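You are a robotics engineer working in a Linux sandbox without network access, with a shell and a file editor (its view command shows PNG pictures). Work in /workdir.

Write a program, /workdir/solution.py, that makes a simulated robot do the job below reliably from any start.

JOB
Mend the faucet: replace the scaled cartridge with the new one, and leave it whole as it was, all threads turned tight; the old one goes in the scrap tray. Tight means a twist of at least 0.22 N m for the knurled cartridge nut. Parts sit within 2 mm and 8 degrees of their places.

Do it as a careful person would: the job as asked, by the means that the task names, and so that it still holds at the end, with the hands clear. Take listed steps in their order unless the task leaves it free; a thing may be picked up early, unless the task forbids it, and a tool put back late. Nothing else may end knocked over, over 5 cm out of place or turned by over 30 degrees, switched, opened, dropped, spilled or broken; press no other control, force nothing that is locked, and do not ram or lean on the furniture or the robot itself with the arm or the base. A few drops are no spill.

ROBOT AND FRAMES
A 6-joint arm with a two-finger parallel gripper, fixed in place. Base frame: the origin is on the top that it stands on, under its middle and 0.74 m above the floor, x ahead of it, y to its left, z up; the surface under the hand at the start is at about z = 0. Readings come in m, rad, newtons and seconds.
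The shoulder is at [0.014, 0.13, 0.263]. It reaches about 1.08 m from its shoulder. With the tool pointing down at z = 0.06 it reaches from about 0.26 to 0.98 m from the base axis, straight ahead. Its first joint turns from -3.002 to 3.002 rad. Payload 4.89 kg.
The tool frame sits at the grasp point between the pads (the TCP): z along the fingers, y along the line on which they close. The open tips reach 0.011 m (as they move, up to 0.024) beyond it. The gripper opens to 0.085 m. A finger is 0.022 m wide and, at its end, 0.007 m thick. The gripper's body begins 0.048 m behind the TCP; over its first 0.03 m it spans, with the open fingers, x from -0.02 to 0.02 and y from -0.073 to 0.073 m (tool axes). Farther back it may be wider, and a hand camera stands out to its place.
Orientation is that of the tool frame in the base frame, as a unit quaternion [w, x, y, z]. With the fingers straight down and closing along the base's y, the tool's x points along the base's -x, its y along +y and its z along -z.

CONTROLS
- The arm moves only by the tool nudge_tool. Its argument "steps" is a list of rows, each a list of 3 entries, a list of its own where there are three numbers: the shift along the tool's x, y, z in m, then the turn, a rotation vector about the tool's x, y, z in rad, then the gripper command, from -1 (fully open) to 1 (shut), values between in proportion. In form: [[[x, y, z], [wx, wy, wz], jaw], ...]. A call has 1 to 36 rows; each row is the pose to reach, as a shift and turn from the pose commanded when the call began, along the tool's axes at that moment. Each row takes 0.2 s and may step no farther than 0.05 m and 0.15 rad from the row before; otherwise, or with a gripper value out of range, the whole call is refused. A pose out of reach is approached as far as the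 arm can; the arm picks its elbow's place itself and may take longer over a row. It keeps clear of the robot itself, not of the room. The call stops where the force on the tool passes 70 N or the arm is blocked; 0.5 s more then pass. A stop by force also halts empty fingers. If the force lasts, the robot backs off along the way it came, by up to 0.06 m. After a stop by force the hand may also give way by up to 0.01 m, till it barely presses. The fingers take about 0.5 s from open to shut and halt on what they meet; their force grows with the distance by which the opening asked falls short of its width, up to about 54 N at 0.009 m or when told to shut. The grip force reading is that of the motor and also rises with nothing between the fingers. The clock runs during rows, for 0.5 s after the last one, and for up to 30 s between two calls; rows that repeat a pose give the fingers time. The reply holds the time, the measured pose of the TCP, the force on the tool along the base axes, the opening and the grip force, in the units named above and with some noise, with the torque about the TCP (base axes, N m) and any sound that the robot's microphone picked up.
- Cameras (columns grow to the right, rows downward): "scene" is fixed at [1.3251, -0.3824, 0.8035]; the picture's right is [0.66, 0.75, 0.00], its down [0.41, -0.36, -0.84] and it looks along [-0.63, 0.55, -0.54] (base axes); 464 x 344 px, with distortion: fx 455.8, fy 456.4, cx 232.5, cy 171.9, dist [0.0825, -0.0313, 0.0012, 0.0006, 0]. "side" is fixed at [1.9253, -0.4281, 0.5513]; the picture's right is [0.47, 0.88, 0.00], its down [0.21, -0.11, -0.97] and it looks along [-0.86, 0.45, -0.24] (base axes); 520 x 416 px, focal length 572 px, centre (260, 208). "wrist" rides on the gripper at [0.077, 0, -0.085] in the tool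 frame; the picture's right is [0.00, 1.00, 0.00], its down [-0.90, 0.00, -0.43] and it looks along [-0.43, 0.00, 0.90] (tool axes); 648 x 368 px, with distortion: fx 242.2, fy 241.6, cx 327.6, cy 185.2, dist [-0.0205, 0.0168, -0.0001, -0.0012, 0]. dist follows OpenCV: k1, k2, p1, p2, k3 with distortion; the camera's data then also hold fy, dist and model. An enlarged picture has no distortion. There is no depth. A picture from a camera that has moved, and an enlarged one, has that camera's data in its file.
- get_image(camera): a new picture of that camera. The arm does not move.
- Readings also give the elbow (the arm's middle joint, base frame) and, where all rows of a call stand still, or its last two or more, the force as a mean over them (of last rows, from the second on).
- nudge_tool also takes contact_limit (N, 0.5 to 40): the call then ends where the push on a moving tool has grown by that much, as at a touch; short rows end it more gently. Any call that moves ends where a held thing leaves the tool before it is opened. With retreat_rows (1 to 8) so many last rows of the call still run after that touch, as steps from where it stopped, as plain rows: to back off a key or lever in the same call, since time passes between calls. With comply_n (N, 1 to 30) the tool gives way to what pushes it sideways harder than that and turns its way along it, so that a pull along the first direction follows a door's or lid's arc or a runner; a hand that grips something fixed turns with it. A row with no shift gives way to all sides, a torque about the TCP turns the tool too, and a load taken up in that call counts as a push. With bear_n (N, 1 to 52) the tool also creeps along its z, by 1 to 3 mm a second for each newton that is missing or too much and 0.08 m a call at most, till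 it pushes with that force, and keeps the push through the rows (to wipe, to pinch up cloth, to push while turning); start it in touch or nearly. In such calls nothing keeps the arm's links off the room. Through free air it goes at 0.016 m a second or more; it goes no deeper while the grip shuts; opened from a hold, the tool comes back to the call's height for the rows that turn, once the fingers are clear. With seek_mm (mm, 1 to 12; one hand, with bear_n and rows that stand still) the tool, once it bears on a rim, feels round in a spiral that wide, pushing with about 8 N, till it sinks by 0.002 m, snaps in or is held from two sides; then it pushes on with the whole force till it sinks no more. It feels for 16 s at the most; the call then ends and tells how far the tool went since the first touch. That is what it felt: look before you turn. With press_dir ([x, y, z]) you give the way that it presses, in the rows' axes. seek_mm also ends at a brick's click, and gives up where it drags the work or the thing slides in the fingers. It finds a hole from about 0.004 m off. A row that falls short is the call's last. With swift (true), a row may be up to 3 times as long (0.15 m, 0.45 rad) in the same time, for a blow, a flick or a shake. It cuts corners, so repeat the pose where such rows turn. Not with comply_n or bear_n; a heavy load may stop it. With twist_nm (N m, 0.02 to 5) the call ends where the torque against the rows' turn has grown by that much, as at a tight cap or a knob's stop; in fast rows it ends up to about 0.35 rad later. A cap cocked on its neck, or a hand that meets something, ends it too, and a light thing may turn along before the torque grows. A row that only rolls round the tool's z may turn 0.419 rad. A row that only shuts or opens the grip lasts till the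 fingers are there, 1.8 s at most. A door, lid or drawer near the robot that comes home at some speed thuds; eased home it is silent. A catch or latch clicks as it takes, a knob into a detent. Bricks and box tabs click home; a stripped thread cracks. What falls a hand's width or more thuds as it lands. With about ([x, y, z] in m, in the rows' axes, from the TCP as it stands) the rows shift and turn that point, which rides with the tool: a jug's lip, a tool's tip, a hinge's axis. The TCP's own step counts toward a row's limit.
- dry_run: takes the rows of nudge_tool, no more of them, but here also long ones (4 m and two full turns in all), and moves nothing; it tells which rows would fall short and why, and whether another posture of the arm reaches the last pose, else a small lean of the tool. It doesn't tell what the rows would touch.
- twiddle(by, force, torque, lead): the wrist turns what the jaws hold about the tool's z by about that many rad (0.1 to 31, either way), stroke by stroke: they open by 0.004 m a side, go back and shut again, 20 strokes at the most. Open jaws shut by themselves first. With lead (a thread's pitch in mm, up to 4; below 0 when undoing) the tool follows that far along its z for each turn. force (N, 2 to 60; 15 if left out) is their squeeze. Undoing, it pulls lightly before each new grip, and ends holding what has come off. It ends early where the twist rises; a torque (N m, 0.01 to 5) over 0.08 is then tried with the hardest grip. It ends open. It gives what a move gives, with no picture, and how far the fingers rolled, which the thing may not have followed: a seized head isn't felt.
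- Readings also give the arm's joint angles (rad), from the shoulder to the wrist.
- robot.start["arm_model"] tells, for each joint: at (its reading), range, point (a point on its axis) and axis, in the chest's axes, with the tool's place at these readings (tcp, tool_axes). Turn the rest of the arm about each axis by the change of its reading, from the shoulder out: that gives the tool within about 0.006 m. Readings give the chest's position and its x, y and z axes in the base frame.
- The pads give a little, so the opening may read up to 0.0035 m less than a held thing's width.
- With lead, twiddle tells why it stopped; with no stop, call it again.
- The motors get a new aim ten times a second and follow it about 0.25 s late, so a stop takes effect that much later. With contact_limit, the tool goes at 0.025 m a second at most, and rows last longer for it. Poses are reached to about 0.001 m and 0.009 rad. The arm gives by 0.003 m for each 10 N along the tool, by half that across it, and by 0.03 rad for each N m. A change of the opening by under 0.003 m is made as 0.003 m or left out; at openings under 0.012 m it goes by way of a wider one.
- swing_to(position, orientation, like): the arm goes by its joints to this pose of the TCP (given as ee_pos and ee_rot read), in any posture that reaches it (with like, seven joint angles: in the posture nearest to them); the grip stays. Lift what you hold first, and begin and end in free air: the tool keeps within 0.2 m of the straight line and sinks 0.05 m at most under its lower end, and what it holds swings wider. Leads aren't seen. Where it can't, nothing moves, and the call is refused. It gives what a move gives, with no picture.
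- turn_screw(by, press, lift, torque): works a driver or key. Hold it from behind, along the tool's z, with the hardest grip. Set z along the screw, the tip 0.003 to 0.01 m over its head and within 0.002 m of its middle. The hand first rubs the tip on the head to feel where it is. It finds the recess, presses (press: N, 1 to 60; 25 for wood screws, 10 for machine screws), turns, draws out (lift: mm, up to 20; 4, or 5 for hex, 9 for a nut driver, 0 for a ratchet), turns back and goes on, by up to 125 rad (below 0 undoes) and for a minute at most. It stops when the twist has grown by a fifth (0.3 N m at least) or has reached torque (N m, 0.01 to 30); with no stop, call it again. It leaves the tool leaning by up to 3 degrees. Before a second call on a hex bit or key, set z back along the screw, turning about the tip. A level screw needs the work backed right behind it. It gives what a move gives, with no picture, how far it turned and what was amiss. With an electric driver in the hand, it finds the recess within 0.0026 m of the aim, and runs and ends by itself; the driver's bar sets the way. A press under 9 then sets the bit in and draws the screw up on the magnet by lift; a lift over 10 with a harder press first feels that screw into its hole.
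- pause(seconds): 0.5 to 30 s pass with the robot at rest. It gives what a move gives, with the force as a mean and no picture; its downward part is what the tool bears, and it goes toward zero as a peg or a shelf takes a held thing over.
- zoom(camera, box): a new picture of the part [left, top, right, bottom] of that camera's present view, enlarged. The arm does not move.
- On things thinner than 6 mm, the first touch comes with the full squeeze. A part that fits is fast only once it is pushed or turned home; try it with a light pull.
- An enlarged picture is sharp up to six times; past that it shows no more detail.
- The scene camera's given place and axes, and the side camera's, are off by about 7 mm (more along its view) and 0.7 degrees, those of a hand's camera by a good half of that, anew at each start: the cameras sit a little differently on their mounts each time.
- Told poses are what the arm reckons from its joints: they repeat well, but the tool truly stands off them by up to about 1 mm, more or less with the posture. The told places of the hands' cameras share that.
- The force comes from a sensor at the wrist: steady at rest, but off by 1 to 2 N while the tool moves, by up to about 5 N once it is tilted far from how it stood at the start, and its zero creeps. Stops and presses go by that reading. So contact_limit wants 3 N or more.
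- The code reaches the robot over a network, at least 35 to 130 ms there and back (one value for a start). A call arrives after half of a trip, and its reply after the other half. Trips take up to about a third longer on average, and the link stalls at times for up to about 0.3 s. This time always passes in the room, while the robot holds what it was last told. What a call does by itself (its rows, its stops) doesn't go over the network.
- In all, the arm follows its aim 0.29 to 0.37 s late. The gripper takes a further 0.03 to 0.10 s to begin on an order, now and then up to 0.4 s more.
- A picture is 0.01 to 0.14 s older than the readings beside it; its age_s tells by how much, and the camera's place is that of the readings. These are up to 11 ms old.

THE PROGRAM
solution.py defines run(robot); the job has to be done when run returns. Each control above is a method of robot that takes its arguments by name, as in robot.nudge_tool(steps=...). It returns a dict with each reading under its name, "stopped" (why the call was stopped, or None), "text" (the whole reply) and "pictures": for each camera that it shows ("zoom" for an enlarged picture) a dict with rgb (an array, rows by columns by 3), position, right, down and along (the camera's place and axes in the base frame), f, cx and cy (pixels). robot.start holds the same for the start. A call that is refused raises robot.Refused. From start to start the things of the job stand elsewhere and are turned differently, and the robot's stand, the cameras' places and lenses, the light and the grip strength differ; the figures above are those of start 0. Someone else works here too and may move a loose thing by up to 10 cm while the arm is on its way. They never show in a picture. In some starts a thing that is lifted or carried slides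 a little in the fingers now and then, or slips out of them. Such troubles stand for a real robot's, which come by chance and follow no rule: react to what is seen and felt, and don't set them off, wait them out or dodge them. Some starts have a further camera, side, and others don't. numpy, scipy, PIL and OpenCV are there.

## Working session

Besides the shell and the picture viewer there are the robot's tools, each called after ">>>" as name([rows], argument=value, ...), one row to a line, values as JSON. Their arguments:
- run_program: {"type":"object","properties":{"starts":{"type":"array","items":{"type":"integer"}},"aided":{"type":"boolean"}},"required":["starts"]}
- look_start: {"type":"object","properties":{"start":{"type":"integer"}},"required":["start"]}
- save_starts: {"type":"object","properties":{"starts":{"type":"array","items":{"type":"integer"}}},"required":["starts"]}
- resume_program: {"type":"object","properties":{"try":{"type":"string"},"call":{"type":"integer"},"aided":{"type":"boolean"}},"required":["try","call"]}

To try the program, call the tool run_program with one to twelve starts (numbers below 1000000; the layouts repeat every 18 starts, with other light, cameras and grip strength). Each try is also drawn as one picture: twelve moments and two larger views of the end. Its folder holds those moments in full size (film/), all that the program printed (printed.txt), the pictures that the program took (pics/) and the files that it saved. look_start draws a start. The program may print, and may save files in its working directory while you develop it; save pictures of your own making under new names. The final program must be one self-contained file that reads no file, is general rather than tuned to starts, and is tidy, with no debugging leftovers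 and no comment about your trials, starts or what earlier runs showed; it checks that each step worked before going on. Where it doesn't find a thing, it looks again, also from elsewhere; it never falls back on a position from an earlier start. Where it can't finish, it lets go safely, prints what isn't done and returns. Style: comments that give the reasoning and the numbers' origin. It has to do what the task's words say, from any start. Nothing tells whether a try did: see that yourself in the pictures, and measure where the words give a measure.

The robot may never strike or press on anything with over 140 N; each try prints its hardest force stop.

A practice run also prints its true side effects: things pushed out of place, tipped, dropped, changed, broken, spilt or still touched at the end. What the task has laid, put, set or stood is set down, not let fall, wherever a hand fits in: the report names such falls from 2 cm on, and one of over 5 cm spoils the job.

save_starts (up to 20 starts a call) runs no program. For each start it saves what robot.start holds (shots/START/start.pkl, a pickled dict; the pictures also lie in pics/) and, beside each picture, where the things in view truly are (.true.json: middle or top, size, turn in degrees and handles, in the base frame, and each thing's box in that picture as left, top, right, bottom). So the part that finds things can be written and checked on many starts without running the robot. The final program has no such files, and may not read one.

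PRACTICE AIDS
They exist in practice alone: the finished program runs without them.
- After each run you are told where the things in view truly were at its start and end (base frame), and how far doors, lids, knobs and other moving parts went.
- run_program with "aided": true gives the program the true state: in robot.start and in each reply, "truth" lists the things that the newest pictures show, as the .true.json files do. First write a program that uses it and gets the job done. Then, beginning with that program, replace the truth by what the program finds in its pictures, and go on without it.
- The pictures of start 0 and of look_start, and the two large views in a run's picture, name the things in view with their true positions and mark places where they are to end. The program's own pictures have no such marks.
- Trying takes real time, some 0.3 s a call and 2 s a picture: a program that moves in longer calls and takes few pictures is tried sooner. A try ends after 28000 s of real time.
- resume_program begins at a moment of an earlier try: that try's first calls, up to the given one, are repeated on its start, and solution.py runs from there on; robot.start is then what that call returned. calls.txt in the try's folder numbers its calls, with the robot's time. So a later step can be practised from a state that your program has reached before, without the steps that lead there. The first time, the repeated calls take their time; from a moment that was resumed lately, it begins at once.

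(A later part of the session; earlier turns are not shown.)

```bash
cd /workdir && cat src/c_view.py src/d_find.py
```

```text
# ---------------------------------------------------------------- pictures

def finger_reach(gap):
    """How far the tips stand beyond the TCP: they swing on an arc from 11 mm (open) to 24 mm (shut)."""
    return np.interp(gap, np.array([0, 25, 45, 60, 85]) * MM, np.array([24.5, 23.5, 21.5, 18.5, 11]) * MM)


def fingers(gap):
    """The pads, links and knuckles as boxes in the tool frame."""
    tip, inner = finger_reach(gap) / MM, gap / 2 / MM - 0.5
    blocks = [(11.5, inner, inner + 8, tip - 22, tip), (11.5, inner, inner + 15, tip - 45, tip - 20),
              (20, inner + 5, inner + 34, tip - 70, tip - 40), (20, 0, 73, -75, -48)]
    return Shape(boxes=[((-x, min(side * y0, side * y1), z0), (x, max(side * y0, side * y1), z1))
                        for x, y0, y1, z0, z1 in blocks for side in (1, -1)])


class View:
    """An undistorted picture and its camera.

    For the wrist camera, `seat` is its told pose in the tool frame and `mount` the correction to that.
    `blockers` are (shape, pose) of things that stand before whatever is looked for.
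    """

    def __init__(self, picture, seat=Pose(), mount=Pose()):
        u, _, vt = np.linalg.svd(np.column_stack([picture["right"], picture["down"], picture["along"]]))
        self.seat, self.tool = seat, Pose(picture["position"], u @ vt) * seat.inverse()
        self.remount(mount)
        self.K = np.array([[picture["f"], 0, picture["cx"]], [0, picture.get("fy", picture["f"]), picture["cy"]],
                           [0, 0, 1]], float)
        self.rgb = np.asarray(picture["rgb"], np.float32)
        valid = np.ones(self.rgb.shape[:2], np.float32)
        if picture.get("dist") is not None:
            self.rgb, valid = (cv2.undistort(a, self.K, np.array(picture["dist"], float)) for a in (self.rgb, valid))
        self.valid = cv2.erode(np.float32(valid > 0.99), np.ones((5, 5)), borderValue=0)
        # An edge counts as half present at a slope of 3 % of the usual brightness per pixel.
        self.faint = 0.03 * max(40.0, float(np.median(self.rgb)))
        self.smooth = cv2.GaussianBlur(self.rgb, (0, 0), 0.7)
        self.blockers, self.fields = [], {}

    def remount(self, mount):
        self.camera = self.tool * mount * self.seat

    def mask(self, shape, pose):
        """Leaves out the pixels that the shape's boxes cover."""
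        for low, high in shape.boxes:
            corners = self.project(pose(list(itertools.product(*zip(low - MM, high + MM)))))
            cv2.fillConvexPoly(self.valid, cv2.convexHull(np.round(corners).astype(np.int32)), 0)

    def rays(self, points):
        return (np.asarray(points, float) - self.camera.p) @ self.camera.R @ self.K.T

    def project(self, points):
        rays = self.rays(points)
        return rays[..., :2] / np.maximum(rays[..., 2:], 0.01)

    def pixel_size(self, point):
        return np.linalg.norm(point - self.camera.p) / self.K[0, 0]

    def sample(self, image, uv):
        uv = np.asarray(uv, np.float32)
        if uv.size == 0:
            return np.zeros(uv.shape[:-1] + image.shape[2:], np.float32)
        flat = uv.reshape(-1, uv.shape[-2], 2)
        values = cv2.remap(image, flat[..., 0], flat[..., 1], cv2.INTER_LINEAR)
        return values.reshape(uv.shape[:-1] + image.shape[2:])

    def sees(self, points):
        return self.sample(self.valid, self.project(points)) > 0.99

    def trace(self, shape, pose):
        """The shape's visible edge points in its own frame, their pixels and the edges' normals there."""
        edges = shape.outline(pose.inverse()(self.camera.p))
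        for blocker, place in self.blockers:
            inward = place.inverse()
            edges = edges[~blocker.hides(inward(pose(edges[:, :3])), inward(self.camera.p))]
        uv = self.project(pose(edges[:, :3]))
        along = self.project(pose(edges[:, :3] + 0.1 * MM * edges[:, 3:])) - uv
        return edges[:, :3], uv, along[:, ::-1] * [1, -1] / (np.linalg.norm(along, axis=1, keepdims=True) + 1e-9)

    def field(self, blur):
        """Per pixel a complex number: its size (0 to 1) is the edge's presence, its angle twice the normal's.

        Doubling the angle drops the sign of the contrast, which on chrome depends on what is mirrored.
        """
        blur = round(max(1.0, blur) * 2) / 2
        if blur not in self.fields:
            dy, dx = np.gradient(cv2.GaussianBlur(self.rgb, (0, 0), 1.0), axis=(0, 1))
            edge = ((dx + 1j * dy) ** 2).sum(2) / ((dx * dx + dy * dy).sum(2) + self.faint ** 2) * self.valid
            if blur > 1:
                edge = cv2.GaussianBlur(edge.real, (0, 0), blur - 0.5) + 1j * cv2.GaussianBlur(edge.imag, (0, 0), blur - 0.5)
            self.fields[blur] = edge.astype(np.complex64)
        return self.fields[blur]

    def scores(self, shape, pose, shifts=np.zeros((1, 3)), slack=0.0):
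        """How well (up to 1) the picture's edges follow the shape at `pose`, for each shift of it."""
        points, _, normal = self.trace(shape, pose)
        field = self.field(slack / self.pixel_size(pose.p))
        start = self.rays(pose(points)).astype(np.float32)
        moved = (shifts @ self.camera.R @ self.K.T).astype(np.float32)
        depth = np.maximum(start[:, 2] + moved[:, 2:], 0.01)
        u, v = (np.clip((start[:, k] + moved[:, k:k + 1]) / depth + 0.5, 0, field.shape[1 - k] - 1).astype(np.int32)
                for k in (0, 1))
        agreement = field[v, u] @ ((normal[:, 0] - 1j * normal[:, 1]) ** 2).astype(np.complex64)
        # Points off the picture don't count against a pose until they are over a third of the outline.
        return agreement.real / np.maximum(self.valid[v, u].sum(1), max(0.67 * len(points), 25))

    def snap(self, uv, normal, reach):
        """The best edge within `reach` pixels across each point: its offset and a weight from 0 to 1."""
        steps = 0.5 * np.arange(-np.ceil(2 * reach) - 3, np.ceil(2 * reach) + 4)
        across = uv[:, None] + steps[:, None] * normal[:, None]
        along = (normal[:, ::-1] * [1, -1])[:, None]
        profile = np.mean([self.sample(self.smooth, across + k * along) for k in (-1.5, 0, 1.5)], 0)
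        slope = np.linalg.norm(profile[:, 2:] - profile[:, :-2], axis=2)
        left, middle, right = slope[:, :-2], slope[:, 1:-1], slope[:, 2:]
        clear = self.sample(self.valid, across[:, 2:-2]) > 0.99
        worth = middle ** 2 / (middle ** 2 + (2 * self.faint) ** 2) * ((middle > left) & (middle >= right) & clear)
        worth *= np.exp(-(steps[2:-2] / reach) ** 2)
        best = np.arange(len(uv)), worth.argmax(1)
        between = 0.25 * (right - left)[best] / np.maximum((2 * middle - left - right)[best], 1e-6)
        return steps[2:-2][best[1]] + np.clip(between, -0.25, 0.25), worth[best]


def fit(arrange, doubt, reaches, sightings=None):
    """The parameters x for which the (view, shape, pose) triples of arrange(x) lie on the pictures' edges.

    `doubt` is how far from zero each parameter may plausibly be. Each round looks for edges within one of
    `reaches`; the first may start from `sightings`, the poses at which each shape was found on its own.
    """
    doubt = np.asarray(doubt, float)
    x = np.zeros(len(doubt))
    for reach in reaches:
        marks = []
        for k, (view, shape, pose) in enumerate(arrange(x * doubt)):
            points, uv, normal = view.trace(shape, sightings[k] if sightings else pose)
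            offset, weight = view.snap(uv, normal, max(1.5, reach / view.pixel_size(pose.p)))
            marks.append((points, uv + offset[:, None] * normal, normal, np.sqrt(weight)))
        spread, sightings = 20.0 if sightings else max(0.7, reach / MM), None

        def misfit(x):
            # The arctangent keeps a wrong edge from pulling harder than one that is `spread` pixels off.
            rows = [weight * spread * np.arctan(((view.project(pose(points)) - goal) * normal).sum(1) / spread)
                    for (view, _, pose), (points, goal, normal, weight) in zip(arrange(x * doubt), marks)]
            return np.concatenate(rows + [x])

        x = least_squares(misfit, x, max_nfev=20).x
    return x * doubt


def best_pose(views, shape, poses, shifts, slack):
    """The best of all poses and shifts, and its score."""
    table = np.array([np.mean([view.scores(shape, pose, shifts, slack) for view in views], 0) for pose in poses])
    which, shift = np.unravel_index(table.argmax(), table.shape)
    return poses[which] + shifts[shift], table[which, shift]


def polish(views, shape, pose, doubt, reaches=(0.6 * MM, 0.4 * MM, 0.4 * MM)):
    """The pose fitted to the edges, and its score in the view that agrees least. Zeros in `doubt` stay fixed."""
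    pose = pose.changed(fit(lambda x: [(view, shape, pose.changed(x)) for view in views], doubt, reaches))
    return pose, min(view.scores(shape, pose)[0] for view in views)


def spun(pose, angles):
    return [pose * Pose(R=turn(z=angle)) for angle in angles]


def swung(pose, R, height):
    """The pose turned by R (outer axes) about the point at `height` on its own axis."""
    pivot = pose([0, 0, height])
    return Pose(pivot + R @ (pose.p - pivot), R @ pose.R)


ON_FLOOR = (3 * MM, 3 * MM, 0, 0, 0, 5 * DEG)
ANYHOW = (3 * MM, 3 * MM, 3 * MM, 8 * DEG, 8 * DEG, 8 * DEG)


def find_standing(views, shape, pose, reach, turns=(0.0,)):
    """A thing that stands level within `reach` of `pose`: first on a coarse grid, then on a fine one."""
    pose, _ = best_pose(views, shape, spun(pose, turns), grid(1.2 * MM, reach, reach, 0), 0.8 * MM)
    pose, _ = best_pose(views, shape, [pose], grid(0.3 * MM, 1.5 * MM, 1.5 * MM, 0), 0)
    return polish(views, shape, pose, ON_FLOOR)


def find_in_hand(view, part, grip):
    """The part's pose in the tool frame and its score, starting from `grip`.

    Flat pads leave it free to slide along the tool's x and z and to pitch about y, and little else. A slide along
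    the line of sight hardly shows, so the part is taken to have slid only if that fits clearly better.
    """
    def settled(held, doubt):
        held = held.changed(fit(lambda x: [(view, part.shape, tool * held.changed(x))], doubt,
                                (0.8 * MM, 0.5 * MM, 0.4 * MM)))
        return held, view.scores(part.shape, tool * held)[0]

    tool = view.tool
    pose = tool * grip
    for slide, pitch, steps, slack in ((12 * MM, 15 * DEG, 5, 0.8 * MM), (2 * MM, 3 * DEG, 2, 0)):
        ticks = np.arange(-steps, steps + 1) / steps
        poses = [swung(pose, turn(*(a * pitch * tool.R[:, 1])), 0.7 * part.height) + b * slide * tool.R[:, 2]
                 for a in ticks for b in ticks]
        pose, _ = best_pose([view], part.shape, poses, grid(slide / 16, slide, slide / 6, 0) @ tool.R.T, slack)
    slid = settled(tool.inverse() * pose, (2 * MM, MM, 2 * MM, 0.3 * DEG, 3 * DEG, 3 * DEG))
    kept = settled(grip, (MM, MM, 0, 0, 0, 3 * DEG))
    return slid if slid[1] > kept[1] + 0.05 else kept


def find_anyhow(views, part, starts, reach):
    """A part in any attitude near one of the poses `starts`: its pose, and its score."""
    pose, _ = best_pose(views, part.rough, starts, grid(1.2 * MM, reach, reach, 0), 1 * MM)
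    for angle, step in ((12 * DEG, 3 * MM), (10 * DEG, 3 * MM), (5 * DEG, 1.5 * MM), (2 * DEG, 0.7 * MM)):
        poses = [swung(pose, turn(*(pose.R @ (a, b, 0))), part.height / 2) + dz * UP
                 for a, b in grid(angle, angle, angle) for dz in (-step, 0, step)]
        pose, _ = best_pose(views, part.rough, poses, grid(step / 3, step, step, 0), step / 3)
    if part.keyed:
        pose, _ = polish(views, part.rough, pose, ANYHOW)
        pose, _ = best_pose(views, part.shape, spun(pose, np.arange(0, 360, 4) * DEG), grid(0.4 * MM, MM, MM, 0), 0)
    return polish(views, part.shape, pose, ANYHOW)


def ways_to_rest(part):
    """Its poses on a floor, in groups that look unlike each other: upright, upside down, and lying each way."""
    lying = [part.resting(np.pi / 2, azimuth * DEG) for azimuth in range(0, 360, 15)]
    return [[part.resting(0)], [part.resting(np.pi)], lying[:12], lying[12:]]


def find_resting(views, part, point, floors):
    """A part in any attitude within 2 cm of the point, resting on one of the floors: its pose, and its score."""
    found = []
    for group in ways_to_rest(part):
        pose, score = find_anyhow(views, part, [pose + at(point, z) for pose in group for z in floors], 0.02)
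        # A fit that sinks into the floor has matched the wrong edges.
        ends = pose(np.outer([0, part.height], UP))[:, 2] - np.array([part.radius, part.crown]) * np.sin(pose.tilt)
        found.append((pose, score - 20 * max(0, min(floors) - 2 * MM - ends.min())))
    # Standing leaves fewer freedoms, and so gives a firmer fit.
    upright = found[0][0]
    level = Pose(at(upright.p, min(floors, key=lambda z: abs(z - upright.p[2]))), turn(z=upright.azimuth))
    level, _ = find_standing(views, part.rough, level, 6 * MM)
    if part.keyed:
        level, _ = best_pose(views, part.marks, spun(level, np.arange(0, 360, 2) * DEG), np.zeros((1, 3)), 0)
    level, score = polish(views, part.shape, level, ON_FLOOR)
    return max(found + [(level, score + 0.05)], key=second)


def has_hue(view, part, points):
    """The share of the points' pixels that show the part's colour."""
    if part.hue is None:
        return 1.0
    more, less, ratio = part.hue
    logs = np.log(view.sample(view.smooth, view.project(points)) + 8)
    return np.mean(logs[:, more] - logs[:, less] > ratio)


def looks_like(view, part, pose):
    return has_hue(view, part, pose(grid(2 * MM, part.radius / 2, part.radius / 2, part.waist / 2)
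                                    + part.waist * UP)) > 0.3


def propose(view, part, centre, floor):
    """Likely places of the part in a wide view, as (score, pose), best first. floor(point) is the height there."""
    tile, found = 60 * MM, []
    shifts, probes = grid(1.5 * MM, tile / 2, tile / 2, 0), grid(3 * MM, tile * 0.7, tile * 0.7, 0)
    for point in at(centre, 0) + grid(tile, 0.3, 0.3, 0):
        point[2] = floor(point)
        if view.sees(point + probes).mean() > 0.3 and has_hue(view, part, point + probes) > 0.005:
            poses = [pose + point for group in ways_to_rest(part) for pose in group]
            pose, score = best_pose([view], part.rough, poses, shifts, 1.2 * MM)
            if looks_like(view, part, pose):
                found.append((score, pose))
    return distinct(found, 25 * MM)


def distinct(found, spacing):
    """The (score, pose) pairs, best first, without those that lie near a better one."""
    kept = []
    for score, pose in sorted(found, key=lambda item: -item[0]):
        if all(apart(pose.p, other.p) > spacing for _, other in kept):
            kept.append((score, pose))
    return kept


def top_view(view, centre, reach, z, step):
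    """The picture laid onto the level plane at z: log colours, where they are valid, and the cells' places."""
    count = 2 * round(reach / step) + 1
    cells = (grid(step, reach, reach, 0) + at(centre, z)).reshape(count, count, 3).transpose(1, 0, 2)
    return np.log(view.sample(view.rgb, view.project(cells)) + 8), view.sees(cells), cells


def find_rectangles(view, centre, reach, z, step, size, colour, contrast):
    """Level rectangles of this size whose sides have the most contrast, as (score, pose), best first.

    `colour` weighs the log channels so that the sum is lower inside; `contrast` is a step that counts in full.
    """
    logs, seen, cells = top_view(view, centre, reach, z, step)
    feature = cv2.GaussianBlur(logs @ np.float32(colour), (0, 0), 0.8)
    n, half = len(feature), [round(side / 2 / step) for side in size]
    found = []
    for degrees in range(0, 180, 3):
        warp = cv2.getRotationMatrix2D(((n - 1) / 2, (n - 1) / 2), degrees, 1)
        image, inside = (cv2.warpAffine(np.float32(a), warp, (n, n)) for a in (feature, seen))
        score = 0
        for axis, length, width in ((1, half[0], half[1]), (0, half[1], half[0])):
            rise = np.clip((np.roll(image, -2, axis) - np.roll(image, 2, axis)) / contrast, -1, 1)
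            rise *= np.minimum(np.roll(inside, -3, axis), np.roll(inside, 3, axis)) > 0.99
            side = cv2.blur(rise, (1, 2 * width + 1) if axis else (2 * width + 1, 1), borderType=cv2.BORDER_CONSTANT)
            score = score + (np.roll(side, -length, axis) - np.roll(side, length, axis)) / 4
        row, column = np.unravel_index(score.argmax(), score.shape)
        offset = cv2.invertAffineTransform(warp) @ [column, row, 1] * step
        found.append((score[row, column], Pose(cells[0, 0] + at(offset, 0), turn(z=degrees * DEG))))
    return distinct(found, min(size) / 2)


def find_boards(view, centre, reach):
    """The board is less yellow than the wooden top round it."""
    return find_rectangles(view, centre, reach, BOARD_TOP, 5 * MM, BOARD_SIZE, (1, 0, -1), 0.12)


def find_plate(view, centre):
    """The faucet's slate plate is much darker than the board, and no redder: that tells it from the tray."""
    score, pose = find_rectangles(view, centre, 0.3, PLATE_TOP, 2 * MM, PLATE_SIZE, (1.5, -0.5, 0), 0.5)[0]
    return score, pose + (BOARD_TOP - PLATE_TOP) * UP


def find_tray(view, centre):
    return find_rectangles(view, centre, 0.35, TRAY_RIM, 2 * MM, TRAY_SIZE, (-1, 1, 0), 0.6)[0]


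def find_leaflet(views, board):
    """Upright cylinders (x, y, top, radius) that cover the leaflet, which leans back beside a long side.

    Whatever is paper-white there is taken for its foot. From the foot it rises 1.6 in 1, up to 0.27 m.
    """
    posts = []
    along, out = np.meshgrid(np.arange(-0.33, 0.335, 0.005), np.arange(0.15, 0.31, 0.005), indexing="ij")
    for side in (1, -1):
        paper = np.zeros(along.shape, bool)
        for view in views:
            cells = board(np.stack([along, side * out, np.full_like(out, -BOARD_TOP)], -1))
            usual = np.median(view.sample(view.smooth, view.project(board(grid(0.02, 0.2, 0.1, 0)))), 0)
            logs = np.log((view.sample(view.smooth, view.project(cells)) + 8) / (usual + 8))
            paper |= view.sees(cells) & (logs[..., 2] > 0.05) & (logs[..., 2] - logs[..., 0] > 0.06)
        paper = cv2.morphologyEx(np.uint8(paper), cv2.MORPH_OPEN, np.ones((3, 2)))
        for column in range(2, len(paper) - 2, 5):
            white = paper[column - 2:column + 3].any(0)
            if white.any():
                foot = out[0, white.argmax()]
                posts += [(*board([along[column, 0], side * (foot + back), 0])[:2], min(1.6 * back, 0.27), 0.015)
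                          for back in np.arange(0.012, 0.19, 0.025)]
    return posts


def fit_mount(views, mount, faucet, shapes, sightings=None):
    """Fits the camera's seat on the hand and the faucet's pose together to views from several sides.

    The plate and the lever stand at different, known heights, which tells a tilt of the camera from a shift.
    """
    def arrange(x):
        for view in views:
            view.remount(mount.changed(x[:6]))
        return [(view, shape, faucet.changed(x[6:])) for view in views for shape in shapes]

    change = fit(arrange, (6 * MM,) * 3 + (0.5 * DEG,) * 3 + ON_FLOOR, np.array([1, 1, 0.6, 0.4]) * MM, sightings)
    arrange(change)
    return mount.changed(change[:6]), faucet.changed(change[6:])


def calibrate(views, mount, faucet):
    """The camera's seat, the whole faucet's pose, and the score of the view that agrees least with them."""
    lever, whole = LEVER.shape.raised(LEVER.seat), faucet_shape([SLEEVE, LEVER])
    # The plate looks the same after half a turn; the lever's handle and dots don't.
    faucet = max(spun(faucet, (0, np.pi)),
                 key=lambda pose: sum(find_standing([view], lever, pose, 12 * MM)[1] for view in views))
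    for reach in (14 * MM, 4 * MM):
        sightings = [find_standing([view], shape, faucet, reach, np.array([-2, 0, 2]) * DEG)[0]
                     for view in views for shape in (PLATE, lever)]
        mount, faucet = fit_mount(views, mount, faucet, (PLATE, lever), sightings)
    mount, faucet = fit_mount(views, mount, faucet, (whole,))
    return mount, faucet, min(view.scores(whole, faucet)[0] for view in views)
```

```bash
cd /workdir && cat src/e_arm.py src/f_bench.py
```

```text
# ---------------------------------------------------------------- the arm

CARRY = 0.20        # TCP height at which every held part clears the faucet by about 3 cm
CLEAR = 0.31        # TCP height at which the fingertips clear the leaflet
WRIST_RANGE = 2.9   # the last joint ends at 3.05 rad
FULL_OPENING = 0.085


class Setback(Exception):
    """A step went wrong in a way that looking again may put right."""


class Slipped(Setback):
    """The held part has left the fingers."""


def between(start, end, step):
    """Rows along the straight way from one pose to another. A row may turn 0.15 rad at most."""
    swing = rotvec(end.R @ start.R.T)
    count = int(max(1, np.ceil(np.linalg.norm(end.p - start.p) / step), np.ceil(np.linalg.norm(swing) / 0.14)))
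    return [start.changed(np.hstack([end.p - start.p, swing]) * k / count) for k in range(1, count + 1)]


class Arm:
    """Moves to poses in the base frame. `tool` is the measured pose, `aim` the commanded one."""

    def __init__(self, robot):
        self.robot, self.sounds = robot, ""
        self.read(robot.start)
        self.aim, self.opening = self.tool, self.gap
        model = robot.start["arm_model"]
        self.pivot = np.add(model["point"][0], robot.start["chest position"])
        self.offset = np.dot(np.subtract(model["tcp"], model["point"][0]), model["axis"][1])
        picture = robot.start["pictures"]["wrist"]
        self.lens = View(picture, self.tool.inverse() * View(picture).camera)
        self.mount = Pose()

    def read(self, reply):
        self.tool = Pose(reply["ee_pos"], Rotation.from_quat(np.roll(reply["ee_rot"], -1)).as_matrix())
        self.force, self.torque = np.array(reply["ft_force"]), np.array(reply["ft_torque"])
        self.gap, self.wrist, self.stopped = reply["finger_gap"], reply["joint angles"][-1], reply["stopped"]
        self.sounds += "".join(line for line in reply["text"].splitlines() if "heard" in line)

    def posture(self, tool):
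        """The last joint's angle and the places of the three wrist joints for a pose of the tool.

        By the arm model the last two axes meet 0.242 m behind the TCP. From there one link goes 0.1 m back
        within the arm's plane, and the next one 0.127 m across it.
        """
        hub = tool([0, 0, -0.242])
        bearing = heading(hub - self.pivot) - np.arcsin(min(1.0, self.offset / apart(hub, self.pivot)))
        across = unit(bearing + np.pi / 2)
        back = np.cross(across, tool.R[:, 2])
        back /= np.linalg.norm(back)
        angle = np.arctan2(-back @ tool.R[:, 1], back @ tool.R[:, 0])
        return angle, np.array([hub, hub + 0.1 * back, hub + 0.1 * back - 0.127 * across])

    def suits(self, tool):
        """Whether the last joint stays off its stop at this pose and on the way down to it, and the wrist off the top."""
        (angle, joints), (level, _) = (self.posture(pose) for pose in (tool, Pose(tool.p, down(tool.azimuth))))
        return max(abs(angle), abs(level), abs(angle - level)) < WRIST_RANGE and joints[:, 2].min() > 0.11

    def balls(self, tool, opening):
        """Spheres (x, y, z, radius) round the fingers, the gripper's body, the camera and the wrist."""
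        y, tip = opening / 2 / MM, finger_reach(opening) / MM
        finger = [(6, y + 3.5, tip - 6, 6), (-6, y + 3.5, tip - 6, 6), (0, y + 5, tip - 19, 11),
                  (0, y + 12, tip - 36, 14), (0, y + 18, tip - 55, 20), (0, 52, -64, 24)]
        hand = [(x, side * y, z, radius) for x, y, z, radius in finger for side in (1, -1)]
        hand += [(0, 0, -85, 40), (80, 0, -97, 29), (-45, 0, -100, 22), (0, 0, -140, 45), (0, 0, -190, 45)]
        wrist = np.column_stack([self.posture(tool)[1], np.full(3, 0.065)])
        return np.vstack([placed(np.array(hand) * MM, tool), wrist])

    def over(self, point, z, azimuth, back=0.0, aside=0.0):
        """Goes to look at the point, drawn back from the camera's side, or as near to there as the arm can."""
        place = at(point - back * unit(azimuth) + aside * unit(azimuth + np.pi / 2), z)
        inward = np.sign(0.6 - np.hypot(*place[:2])) * unit(heading(place))
        for shift in np.arange(0, 0.2, 0.03):
            tool = Pose(place + shift * inward, down(azimuth))
            angle = self.posture(tool)[0]
            tool *= Pose(R=turn(z=np.clip(angle, -WRIST_RANGE, WRIST_RANGE) - angle))
            if self.route(tool):
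                break
        self.travel(tool)

    def azimuth_for(self, point, angle):
        """The tool's azimuth over a point with the last joint at this angle."""
        return self.posture(Pose(point, down(0)))[0] - angle

    def steps(self, poses):
        inward, jaw = self.aim.inverse(), float(np.clip(1 - 2 * self.opening / FULL_OPENING, -1, 1))
        return [[step.p.tolist(), rotvec(step.R).tolist(), jaw] for step in (inward * pose for pose in poses)]

    def rows(self, poses, loaded=False, **limits):
        """Runs through the poses; gives False if one of the limits ended the move."""
        for index in range(0, len(poses), 36):
            start, batch = self.aim, poses[index:index + 36]
            reply = self.robot.nudge_tool(steps=self.steps(batch), **limits)
            self.read(reply)
            self.aim, way = batch[-1], batch[-1].p - start.p
            if "out of reach" in reply["text"]:
                self.aim = self.tool
                raise Setback("a pose is out of reach")
            if self.stopped:
                # After a touch the robot keeps its aim on the row's line; after other stops it takes the measured pose.
                on_line = "line" in self.stopped and way @ way > 1e-8
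                self.aim = start + way * ((self.tool.p - start.p) @ way) / (way @ way) if on_line else self.tool
                if "left the tool" in self.stopped:
                    raise Slipped("the part slipped out of the fingers")
                if not limits:
                    raise Setback(f"the arm was stopped ({self.stopped})")
                return False
            if not loaded:
                # Rows are relative, so the aim is slowly drawn to the readings lest errors add up.
                error = np.hstack([self.tool.p - self.aim.p, rotvec(self.tool.R @ self.aim.R.T)])
                self.aim = self.aim.changed(error * (0.3 if np.linalg.norm(error[:3]) < 2.5 * MM else 1))
        return True

    def move(self, goal, step=0.045, **limits):
        return self.rows(between(self.aim, goal, step), **limits)

    def lift(self, height, step=0.045, **limits):
        """Up or down while in touch with something."""
        return self.move(self.aim + height * UP, step, loaded=True, **limits)

    def lower(self, z, limit):
        """Down to a height at 20 mm/s; gives False if something was touched on the way."""
        return self.move(Pose(at(self.aim.p, z), self.aim.R), 4 * MM, contact_limit=limit)

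    def roll(self, angle, step=0.4, **limits):
        """Turns the last joint to an angle; a rising angle turns a nut clockwise."""
        by = angle - self.wrist
        count = int(abs(by) / step) + 1
        return self.rows([self.aim * Pose(R=turn(z=by * k / count)) for k in range(1, count + 1)], True, **limits)

    def grip(self, opening):
        self.opening = opening
        self.rows([self.aim], loaded=True)

    def twist(self):
        """The torque about the vertical. Single readings jump while the pads strain, hence a median."""
        readings = []
        for _ in range(5):
            self.read(self.robot.pause(seconds=0.5))
            readings.append(self.torque[2])
        return np.median(readings)

    def rise(self, z=CARRY):
        if self.aim.p[2] < z - 2 * MM:
            self.move(Pose(at(self.aim.p, z), self.aim.R))

    def crossing(self, here, there):
        """Rows between two level poses, on an arc round the robot, with the wrist turning away from its stop."""
        spin = (self.posture(here)[0] - self.posture(there)[0]
                + wrap(self.azimuth_for(there.p, 0) - self.azimuth_for(here.p, 0)))
        swing, radii = wrap(heading(there.p) - heading(here.p)), [np.hypot(*pose.p[:2]) for pose in (here, there)]
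        count = int(np.hypot(swing * max(radii), radii[1] - radii[0]) / 0.045) + 1
        under_way = np.clip(spin, -0.135 * count, 0.135 * count)
        poses = [Pose(at(np.interp(share, (0, 1), radii) * unit(heading(here.p) + share * swing), here.p[2]),
                      turn(z=share * under_way) @ here.R) for share in np.arange(1, count + 1) / count]
        # A row that only rolls may turn three times as far.
        count = int(abs(spin - under_way) / 0.4) + 1
        return poses + [poses[-1] * Pose(R=turn(z=(under_way - spin) * k / count)) for k in range(1, count + 1)]

    def route(self, goal):
        """Rows that go straight up, across with the fingers down, and down to the carrying height over the goal.

        Gives None if the arm would meet its own stand on them or below, which only a dry run tells.
        """
        start = self.aim
        near = apart(start.p, goal.p) < 0.015 and np.linalg.norm(rotvec(goal.R @ start.R.T)) < 0.3
        last = max(goal.p[2], min(start.p[2], CARRY) if near else CARRY)
        for height in sorted({max(start.p[2], last), last}, reverse=True):
            poses = between(start, Pose(at(start.p, height), start.R), 0.045)
            if not near:
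                here, there = (Pose(at(pose.p, height), down(pose.azimuth)) for pose in (start, goal))
                poses += between(poses[-1], here, 0.045) + self.crossing(here, there)
            for z in (height, last):
                poses += between(poses[-1], Pose(at(goal.p, z), goal.R), 0.045)
            # The roll is left out of the question, as a dry run takes a long one the wrong way round.
            samples = [pose * Pose(R=turn(z=self.wrist - self.posture(pose)[0]))
                       for pose in poses[::len(poses) // 34 + 1] + [poses[-1], goal]]
            if "every row is in reach" in self.robot.dry_run(steps=self.steps(samples))["text"]:
                return poses
        return None

    def travel(self, goal):
        poses = self.route(goal)
        if not poses:
            raise Setback("a place is out of reach")
        self.rows(poses)
        # Below the carrying height something may have been put in the way.
        if goal.p[2] < self.aim.p[2] - 2 * MM and not self.lower(goal.p[2], 6):
            raise Setback("the hand touched something on its way down")

    def look(self):
        view = View(self.robot.get_image(camera="wrist")["pictures"]["wrist"], self.lens.seat, self.mount)
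        view.mask(fingers(self.gap), view.tool)
        return view

    def zoom(self, point, size):
        """An enlarged picture that is `size` high at the point."""
        self.lens.tool = self.tool
        self.lens.remount(self.mount)
        frame = np.array(self.lens.valid.shape[::-1])
        half = frame / 2 * np.clip(size / self.lens.pixel_size(point) / frame[1], 1 / 6, 1)
        middle = np.clip(self.lens.project(point), half, frame - half)
        box = [int(edge) for edge in (*(middle - half), *(middle + half))]
        view = View(self.robot.zoom(camera="wrist", box=box)["pictures"]["zoom"], self.lens.seat, self.mount)
        view.blockers.append((fingers(self.gap), view.tool))
        return view


# ---------------------------------------------------------------- the bench

def covers(pose, size, point, margin=0.0):
    """Whether the point lies over a rectangle, at least `margin` inside it."""
    return bool((np.abs(pose.inverse()(point)[:2]) < np.divide(size, 2) - margin).all())


def line_of_sight(point, eye):
    """Spheres along the way from just over a point to the camera."""
    return np.column_stack([np.linspace(point, eye, 12)[1:], np.full(11, 0.015)])


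class Bench:
    """Where things were last seen. `places` holds the loose parts whose place is known."""

    def __init__(self, board, faucet, tray, leaflet):
        self.board, self.faucet, self.tray, self.leaflet, self.places = board, faucet, tray, leaflet, {}

    def floor(self, point):
        levels = ((self.faucet, PLATE_SIZE, PLATE_TOP), (self.tray, TRAY_SIZE, TRAY_FLOOR),
                  (self.board, BOARD_SIZE, BOARD_TOP))
        return next((z for pose, size, z in levels if covers(pose, size, point)), 0.0)

    def floors(self, point):
        """The heights of all floors within 2 cm of the point."""
        return sorted({self.floor(point + offset) for offset in grid(0.02, 0.02, 0.02, 0)})

    def seat(self, part):
        return self.faucet + part.seat * UP

    def posts(self, but):
        """Upright cylinders (x, y, top, radius) that cover the robot's foot and everything but one part."""
        faucet = [(0, 0, 0.14, 0.025)] + [(x, 0, 0.075, 0.017) for x in np.arange(0.03, 0.11, 0.018)]
        faucet += [(x, y, 0.015, 0.014) for x in np.linspace(-0.04, 0.04, 5) for y in np.linspace(-0.055, 0.055, 6)]
        rim = [(x, y, 0, 0.004) for x, y in grid(0.01, 0.05, 0.04) if abs(x) > 0.045 or abs(y) > 0.035]
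        posts = [placed(np.array(faucet), self.faucet), placed(np.array(rim), self.tray), [(0, 0, 0.14, 0.2)]]
        for part, pose in self.places.items():
            if part is not but:
                balls = placed(part.balls, pose)
                posts.append(balls + np.outer(balls[:, 3], [0, 0, 1, 0]))
        return np.vstack(posts + [np.reshape(self.leaflet, (-1, 4))])

    def gauge(self, part, floor):
        """A function that gives the least distance of spheres from all but this part and what it stands on.

        As the posts go down to the floor, spheres that are clear of them can also come down from above.
        """
        posts = self.posts(part)
        posts = posts[posts[:, 2] > floor + MM]

        def room(balls):
            beside = np.linalg.norm(balls[:, None, :2] - posts[:, :2], axis=2) - posts[:, 3]
            above = balls[:, 2:3] - posts[:, 2]
            distance = np.hypot(np.maximum(beside, 0), np.maximum(above, 0)) + np.minimum(np.maximum(beside, above), 0)
            return (distance - balls[:, 3:]).min()
        return room
```

```bash
cd /workdir && sed -n 1,260p src/g_job.py
```

```text
# ---------------------------------------------------------------- seeing with the arm

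SEEN = 0.55     # edge score from which a shape counts as seen: right shapes reach 0.6 to 0.9, wrong ones about 0.4


class Lookout:
    """Moves the camera and keeps the bench up to date."""

    def __init__(self, arm):
        self.arm, self.bench, self.first_views = arm, None, []

    def overviews(self, centre, azimuth):
        """The camera looks past the fingers, so two opposite views are needed to cover the board."""
        views = []
        for side in sorted((azimuth, azimuth + np.pi), key=lambda a: abs(wrap(a - self.arm.aim.azimuth))):
            self.arm.over(centre, 0.36, side, back=-0.03)
            views.append(self.arm.look())
        return views

    def board_guesses(self):
        """Likely places of the board in the fixed camera's picture, then places all round the arm."""
        view = View(self.arm.robot.get_image(camera="scene")["pictures"]["scene"])
        yield from [pose for _, pose in find_boards(view, (0.3, 0), 1.0) if 0.25 < np.hypot(*pose.p[:2]) < 0.95][:3]
        for bearing in np.array([0, 40, -40, 80, -80]) * DEG:
            yield Pose(0.55 * unit(bearing), turn(z=bearing))

    def faucet_in(self, views, centre):
        """The faucet's rough pose, if both views show its plate at one place."""
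        (score, pose), (other_score, other) = (find_plate(view, centre) for view in views)
        if min(score, other_score) > 0.5 and apart(pose.p, other.p) < 0.035:
            return pose + (other.p - pose.p) / 2
        return None

    def survey(self):
        """Finds the board and what is on it, and how the wrist camera truly sits."""
        arm = self.arm
        for guess in self.board_guesses():
            wide = self.overviews(guess.p, guess.azimuth + np.pi / 2)
            faucet = self.faucet_in(wide, guess.p)
            if faucet:
                break
        else:
            raise Setback("the faucet is nowhere in sight")
        close = []
        for angle, z, back in ((-1.6, 0.22, 0.07), (-0.8, 0.2, 0), (1.6, 0.22, 0.07), (2.4, 0.2, 0)):
            arm.over(faucet.p, z, arm.azimuth_for(faucet.p, angle), back)
            close.append(arm.zoom(at(faucet.p, 0.14), 0.09))
        mount, faucet, score = calibrate(wide + close, arm.mount, faucet)
        if score < 0.42:
            raise Setback("the views of the faucet don't agree")
        arm.mount = mount
        _, board = max((find_boards(view, faucet.p, 0.5)[0] for view in wide), key=first)
        board, _ = polish(wide, BOARD, board, ON_FLOOR, (8 * MM, 5 * MM, 3 * MM))
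        score, tray = max((find_tray(view, board.p) for view in wide), key=first)
        if score < 0.45:
            raise Setback("the scrap tray isn't in sight")
        self.bench = Bench(board, faucet, tray, find_leaflet(wide, board))
        self.bench.places[NEW] = self.pick_out(NEW, wide, board.p) or self.search(NEW)
        self.first_views = wide

    def refresh(self, centre, azimuth):
        """Overviews, from which the faucet and the tray are found anew in case they have been moved."""
        bench, views = self.bench, self.overviews(centre, azimuth)
        faucet = self.faucet_in(views, bench.board.p)
        if faucet and apart(faucet.p, bench.faucet.p) > 4 * MM:
            bench.faucet = min(spun(faucet, (0, np.pi)), key=lambda p: abs(wrap(p.azimuth - bench.faucet.azimuth)))
        score, tray = max((find_tray(view, bench.board.p) for view in views), key=first)
        if score > 0.5:
            bench.tray = tray
        return views

    def search(self, part):
        """A loose part's pose. Looks over the board from several sides, then beyond its edges."""
        board, near = self.bench.board, self.arm.tool.p
        for x, y, degrees in ((0, 0, 90), (0, 0, 0), (0.25, 0, 45), (-0.25, 0, 135), (0, 0.15, 20), (0, -0.15, 160)):
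            centre = board([x, y, 0])
            pose = self.pick_out(part, self.refresh(centre, board.azimuth + degrees * DEG), near)
            if pose:
                return pose
        raise Setback(f"the {part.name} is nowhere in sight")

    def pick_out(self, part, views, near):
        """Examines the likeliest places in wide views; those far off, or taken by something else, come last.

        What looked the same in the first overviews is some other thing, unless it has the part's own colour.
        """
        bench, found = self.bench, []
        room, nearby = bench.gauge(part, 0), grid(1.5 * MM, 4.5 * MM, 4.5 * MM, 0)
        for view in views:
            for score, pose in propose(view, part, bench.board.p, bench.floor):
                if not part.hue:
                    score -= max(old.scores(part.rough, pose, nearby, 1.2 * MM).max() for old in self.first_views)
                middle = part.middle(pose)
                crowding = min(0, room(np.vstack([[(*middle, part.radius)], line_of_sight(middle, view.camera.p)])))
                if score > 0.15:
                    found.append((score + 5 * crowding - 0.5 * apart(middle, near), pose))
        poses = (self.examine(part, part.middle(pose)) for _, pose in distinct(found, 25 * MM)[:3])
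        return next(filter(None, poses), None)

    def examine(self, part, point):
        """The part's pose in whatever attitude, from a slanting and a plumb view; None if it isn't at the point."""
        arm, room = self.arm, self.bench.gauge(part, 0)
        azimuth = max(arm.aim.azimuth + np.arange(12) * np.pi / 6,
                      key=lambda a: min(0.02, room(line_of_sight(point, at(point + 0.18 * unit(a), 0.4)))))
        views = []
        for back in (-0.10, 0.077):
            arm.over(point, CLEAR, azimuth, back)
            views.append(arm.zoom(point, 0.15 if part is LEVER else 0.11))
        pose, score = find_resting(views, part, point, self.bench.floors(point))
        return pose if score > SEEN - 0.05 and looks_like(views[1], part, pose) else None

    def confirm(self, part, pose):
        """A standing part's exact pose from where the hand is; None if it isn't within 5 mm of `pose`."""
        view = self.arm.zoom(part.middle(pose), 0.085)
        pose, score = find_standing([view], part.shape, pose, 5 * MM, np.arange(-6, 7, 2) * DEG * part.keyed)
        return pose if score > SEEN else None

    def sight_faucet(self, azimuth, back=0.0, aside=0.0):
        """A close view of the faucet, whose pose is brought up to date by its plate."""
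        arm, bench = self.arm, self.bench
        for attempt in range(3):
            if attempt:
                self.refresh(bench.board.p, bench.board.azimuth + attempt * np.pi / 2)
            arm.over(bench.faucet.p, CARRY, azimuth, back, aside)
            view = arm.zoom(at(bench.faucet.p, 0.055), 0.16)
            pose, score = find_standing([view], FOOT, bench.faucet, 6 * MM, np.array([-2, 0, 2]) * DEG)
            if score > 0.45:
                bench.faucet = pose
                return view
        raise Setback("the faucet isn't where it was")

    def on_faucet(self, part, azimuth):
        """The part's pose if it is on the faucet, in its seat or stuck above it; else None."""
        view, bench = self.sight_faucet(azimuth), self.bench
        bare = faucet_shape(under(part))
        view.blockers.append((bare, bench.faucet))
        heights = np.outer(np.arange(-1, 26, 0.5) * MM, UP)
        pose, _ = best_pose([view], part.shape, [bench.seat(part)], heights, 0.5 * MM)
        pose, score = polish([view], part.shape, pose, (0.3 * MM, 0.3 * MM, 2 * MM, 2 * DEG, 2 * DEG, 5 * DEG))
        view.blockers.pop()
        return pose if score > 0.45 else None

    def in_hand(self, part, grip):
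        """The held part's pose in the tool frame; None if it can't be made out."""
        view = self.arm.zoom(self.arm.tool(part.middle(grip)), 0.065 if part is NEW else 0.09)
        grip, score = find_in_hand(view, part, grip)
        return grip if score > 0.45 else None

    def sight_tray(self, azimuth):
        """Brings the tray's pose up to date from nearby."""
        arm, bench = self.arm, self.bench
        arm.over(bench.tray.p, 0.26, azimuth, back=0.06)
        score, tray = find_tray(arm.look(), bench.tray.p)
        if score > 0.5:
            bench.tray = tray
        else:
            self.refresh(bench.board.p, azimuth + np.pi / 2)


# ---------------------------------------------------------------- handling

def upright_grips(part):
    """The part's poses in the tool frame for a grip from above."""
    return [Pose(part.hold * UP, down(2 * np.pi * k / part.sides)).inverse() for k in range(part.sides)]


def side_grip(part, azimuth, lean, tilts):
    """The part's pose in the tool frame for a pinch across its axis, by a tool that leans so when it is upright.

    The tips pass the waist by 10 mm, or by less where their corners would else come within 2 mm of the
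    floor at one of the `tilts`.
    """
    R, depth = down(azimuth, lean), 10 * MM
    for tilt in tilts:
        rest = part.resting(tilt)
        x, _, z = (rest.R @ R)[2]
        if z > -np.cos(52 * DEG):
            return None
        depth = min(depth, (rest(part.waist * UP)[2] - 2 * MM - 11 * MM * abs(x)) / -z)
    return Pose(part.waist * UP - (finger_reach(2 * part.radius) - depth) * R[:, 2], R).inverse()


class Job:
    """The steps of the job. `held` is the part in the fingers and `grip` its pose in the tool frame."""

    def __init__(self, robot):
        self.arm = Arm(robot)
        self.lookout = Lookout(self.arm)
        self.held, self.grip = None, None

    @property
    def bench(self):
        return self.lookout.bench

    def merit(self, room, part, pose, grips):
        """The room round the part and the hand, up to 3 cm, less a little for turning the wrist."""
        tools = [pose * grip.inverse() for grip in grips]
        if not all(self.arm.suits(tool) for tool in tools):
            return -1.0
        balls = [self.arm.balls(tool, part.opening) for tool in tools]
        return (min(room(np.vstack(balls + [placed(part.balls, pose)])), 0.03)
                - 0.0005 * abs(self.arm.posture(tools[0])[0] - self.arm.wrist))

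    def best_in_reach(self, plans):
        """Of (merit, pose, grip, ...) plans the best one to which the arm has a way."""
        for plan in sorted(plans, key=first, reverse=True)[:60]:
            if plan[0] > -0.5 and self.arm.route(plan[1] * plan[2].inverse()):
                return plan[1:]
        raise Setback("the hand has no way to the place")

    def free_place(self, part, rest, grips):
        """A place on the board for the part in the attitude `rest`, near the faucet and with room for these grips."""
        bench = self.bench
        room = bench.gauge(part, BOARD_TOP)
        # Nearer than 0.4 m the arm can't always look down on a place.
        spots = [spot for spot in bench.board(grid(0.02, 0.2, 0.1, 0))
                 if bench.floors(spot) == [BOARD_TOP] and np.hypot(*spot[:2]) > 0.4]
        poses = [Pose(spot, turn(z=azimuth)) * rest for spot in spots for azimuth in np.arange(12) * np.pi / 6]
        return self.best_in_reach((self.merit(room, part, pose, grips) - 0.04 * apart(pose.p, bench.faucet.p), pose, grips[0])
                                  for pose in poses if covers(bench.board, BOARD_SIZE, pose(part.balls[-1, :3]), 0.02))[0]

    def close_on(self, part, pose, grip, widths):
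        """Comes down round the part with the fingers open and grips it."""
        arm = self.arm
        arm.travel(pose * grip.inverse())
        arm.grip(0)
        if not widths[0] - 3 * MM < arm.gap < widths[1] + 2 * MM:
            raise Setback(f"the fingers didn't close on the {part.name}")
        self.held, self.grip = part, grip

    def release(self):
        if self.held:
            self.held, part = None, self.held
            self.arm.grip(part.opening)

    def set_down(self, pose):
        """Lowers the held part until it touches. It may have slid in the fingers, so the height is loose."""
        arm, part, tool = self.arm, self.held, pose * self.grip.inverse()
        arm.travel(tool + 0.025 * UP)
        if arm.lower(tool.p[2] - 0.018, 3):
            raise Setback(f"nothing took the {part.name}'s weight")
        self.release()
        arm.rise(tool.p[2] + 0.055)

    def stand(self, pose):
        """Sets the held part down upright and sees that it stands there."""
        part = self.held
        self.set_down(pose)
        # The new cartridge is only put down after trouble, and then its key is looked at afresh.
        seen = part is not NEW and self.lookout.confirm(part, pose) or self.lookout.examine(part, part.middle(pose))
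        if not seen:
            raise Setback(f"the {part.name} isn't where it was put")
        self.bench.places[part] = seen

    def park(self):
        self.stand(self.free_place(self.held, Pose(), [self.grip]))

    def tip(self, part):
```

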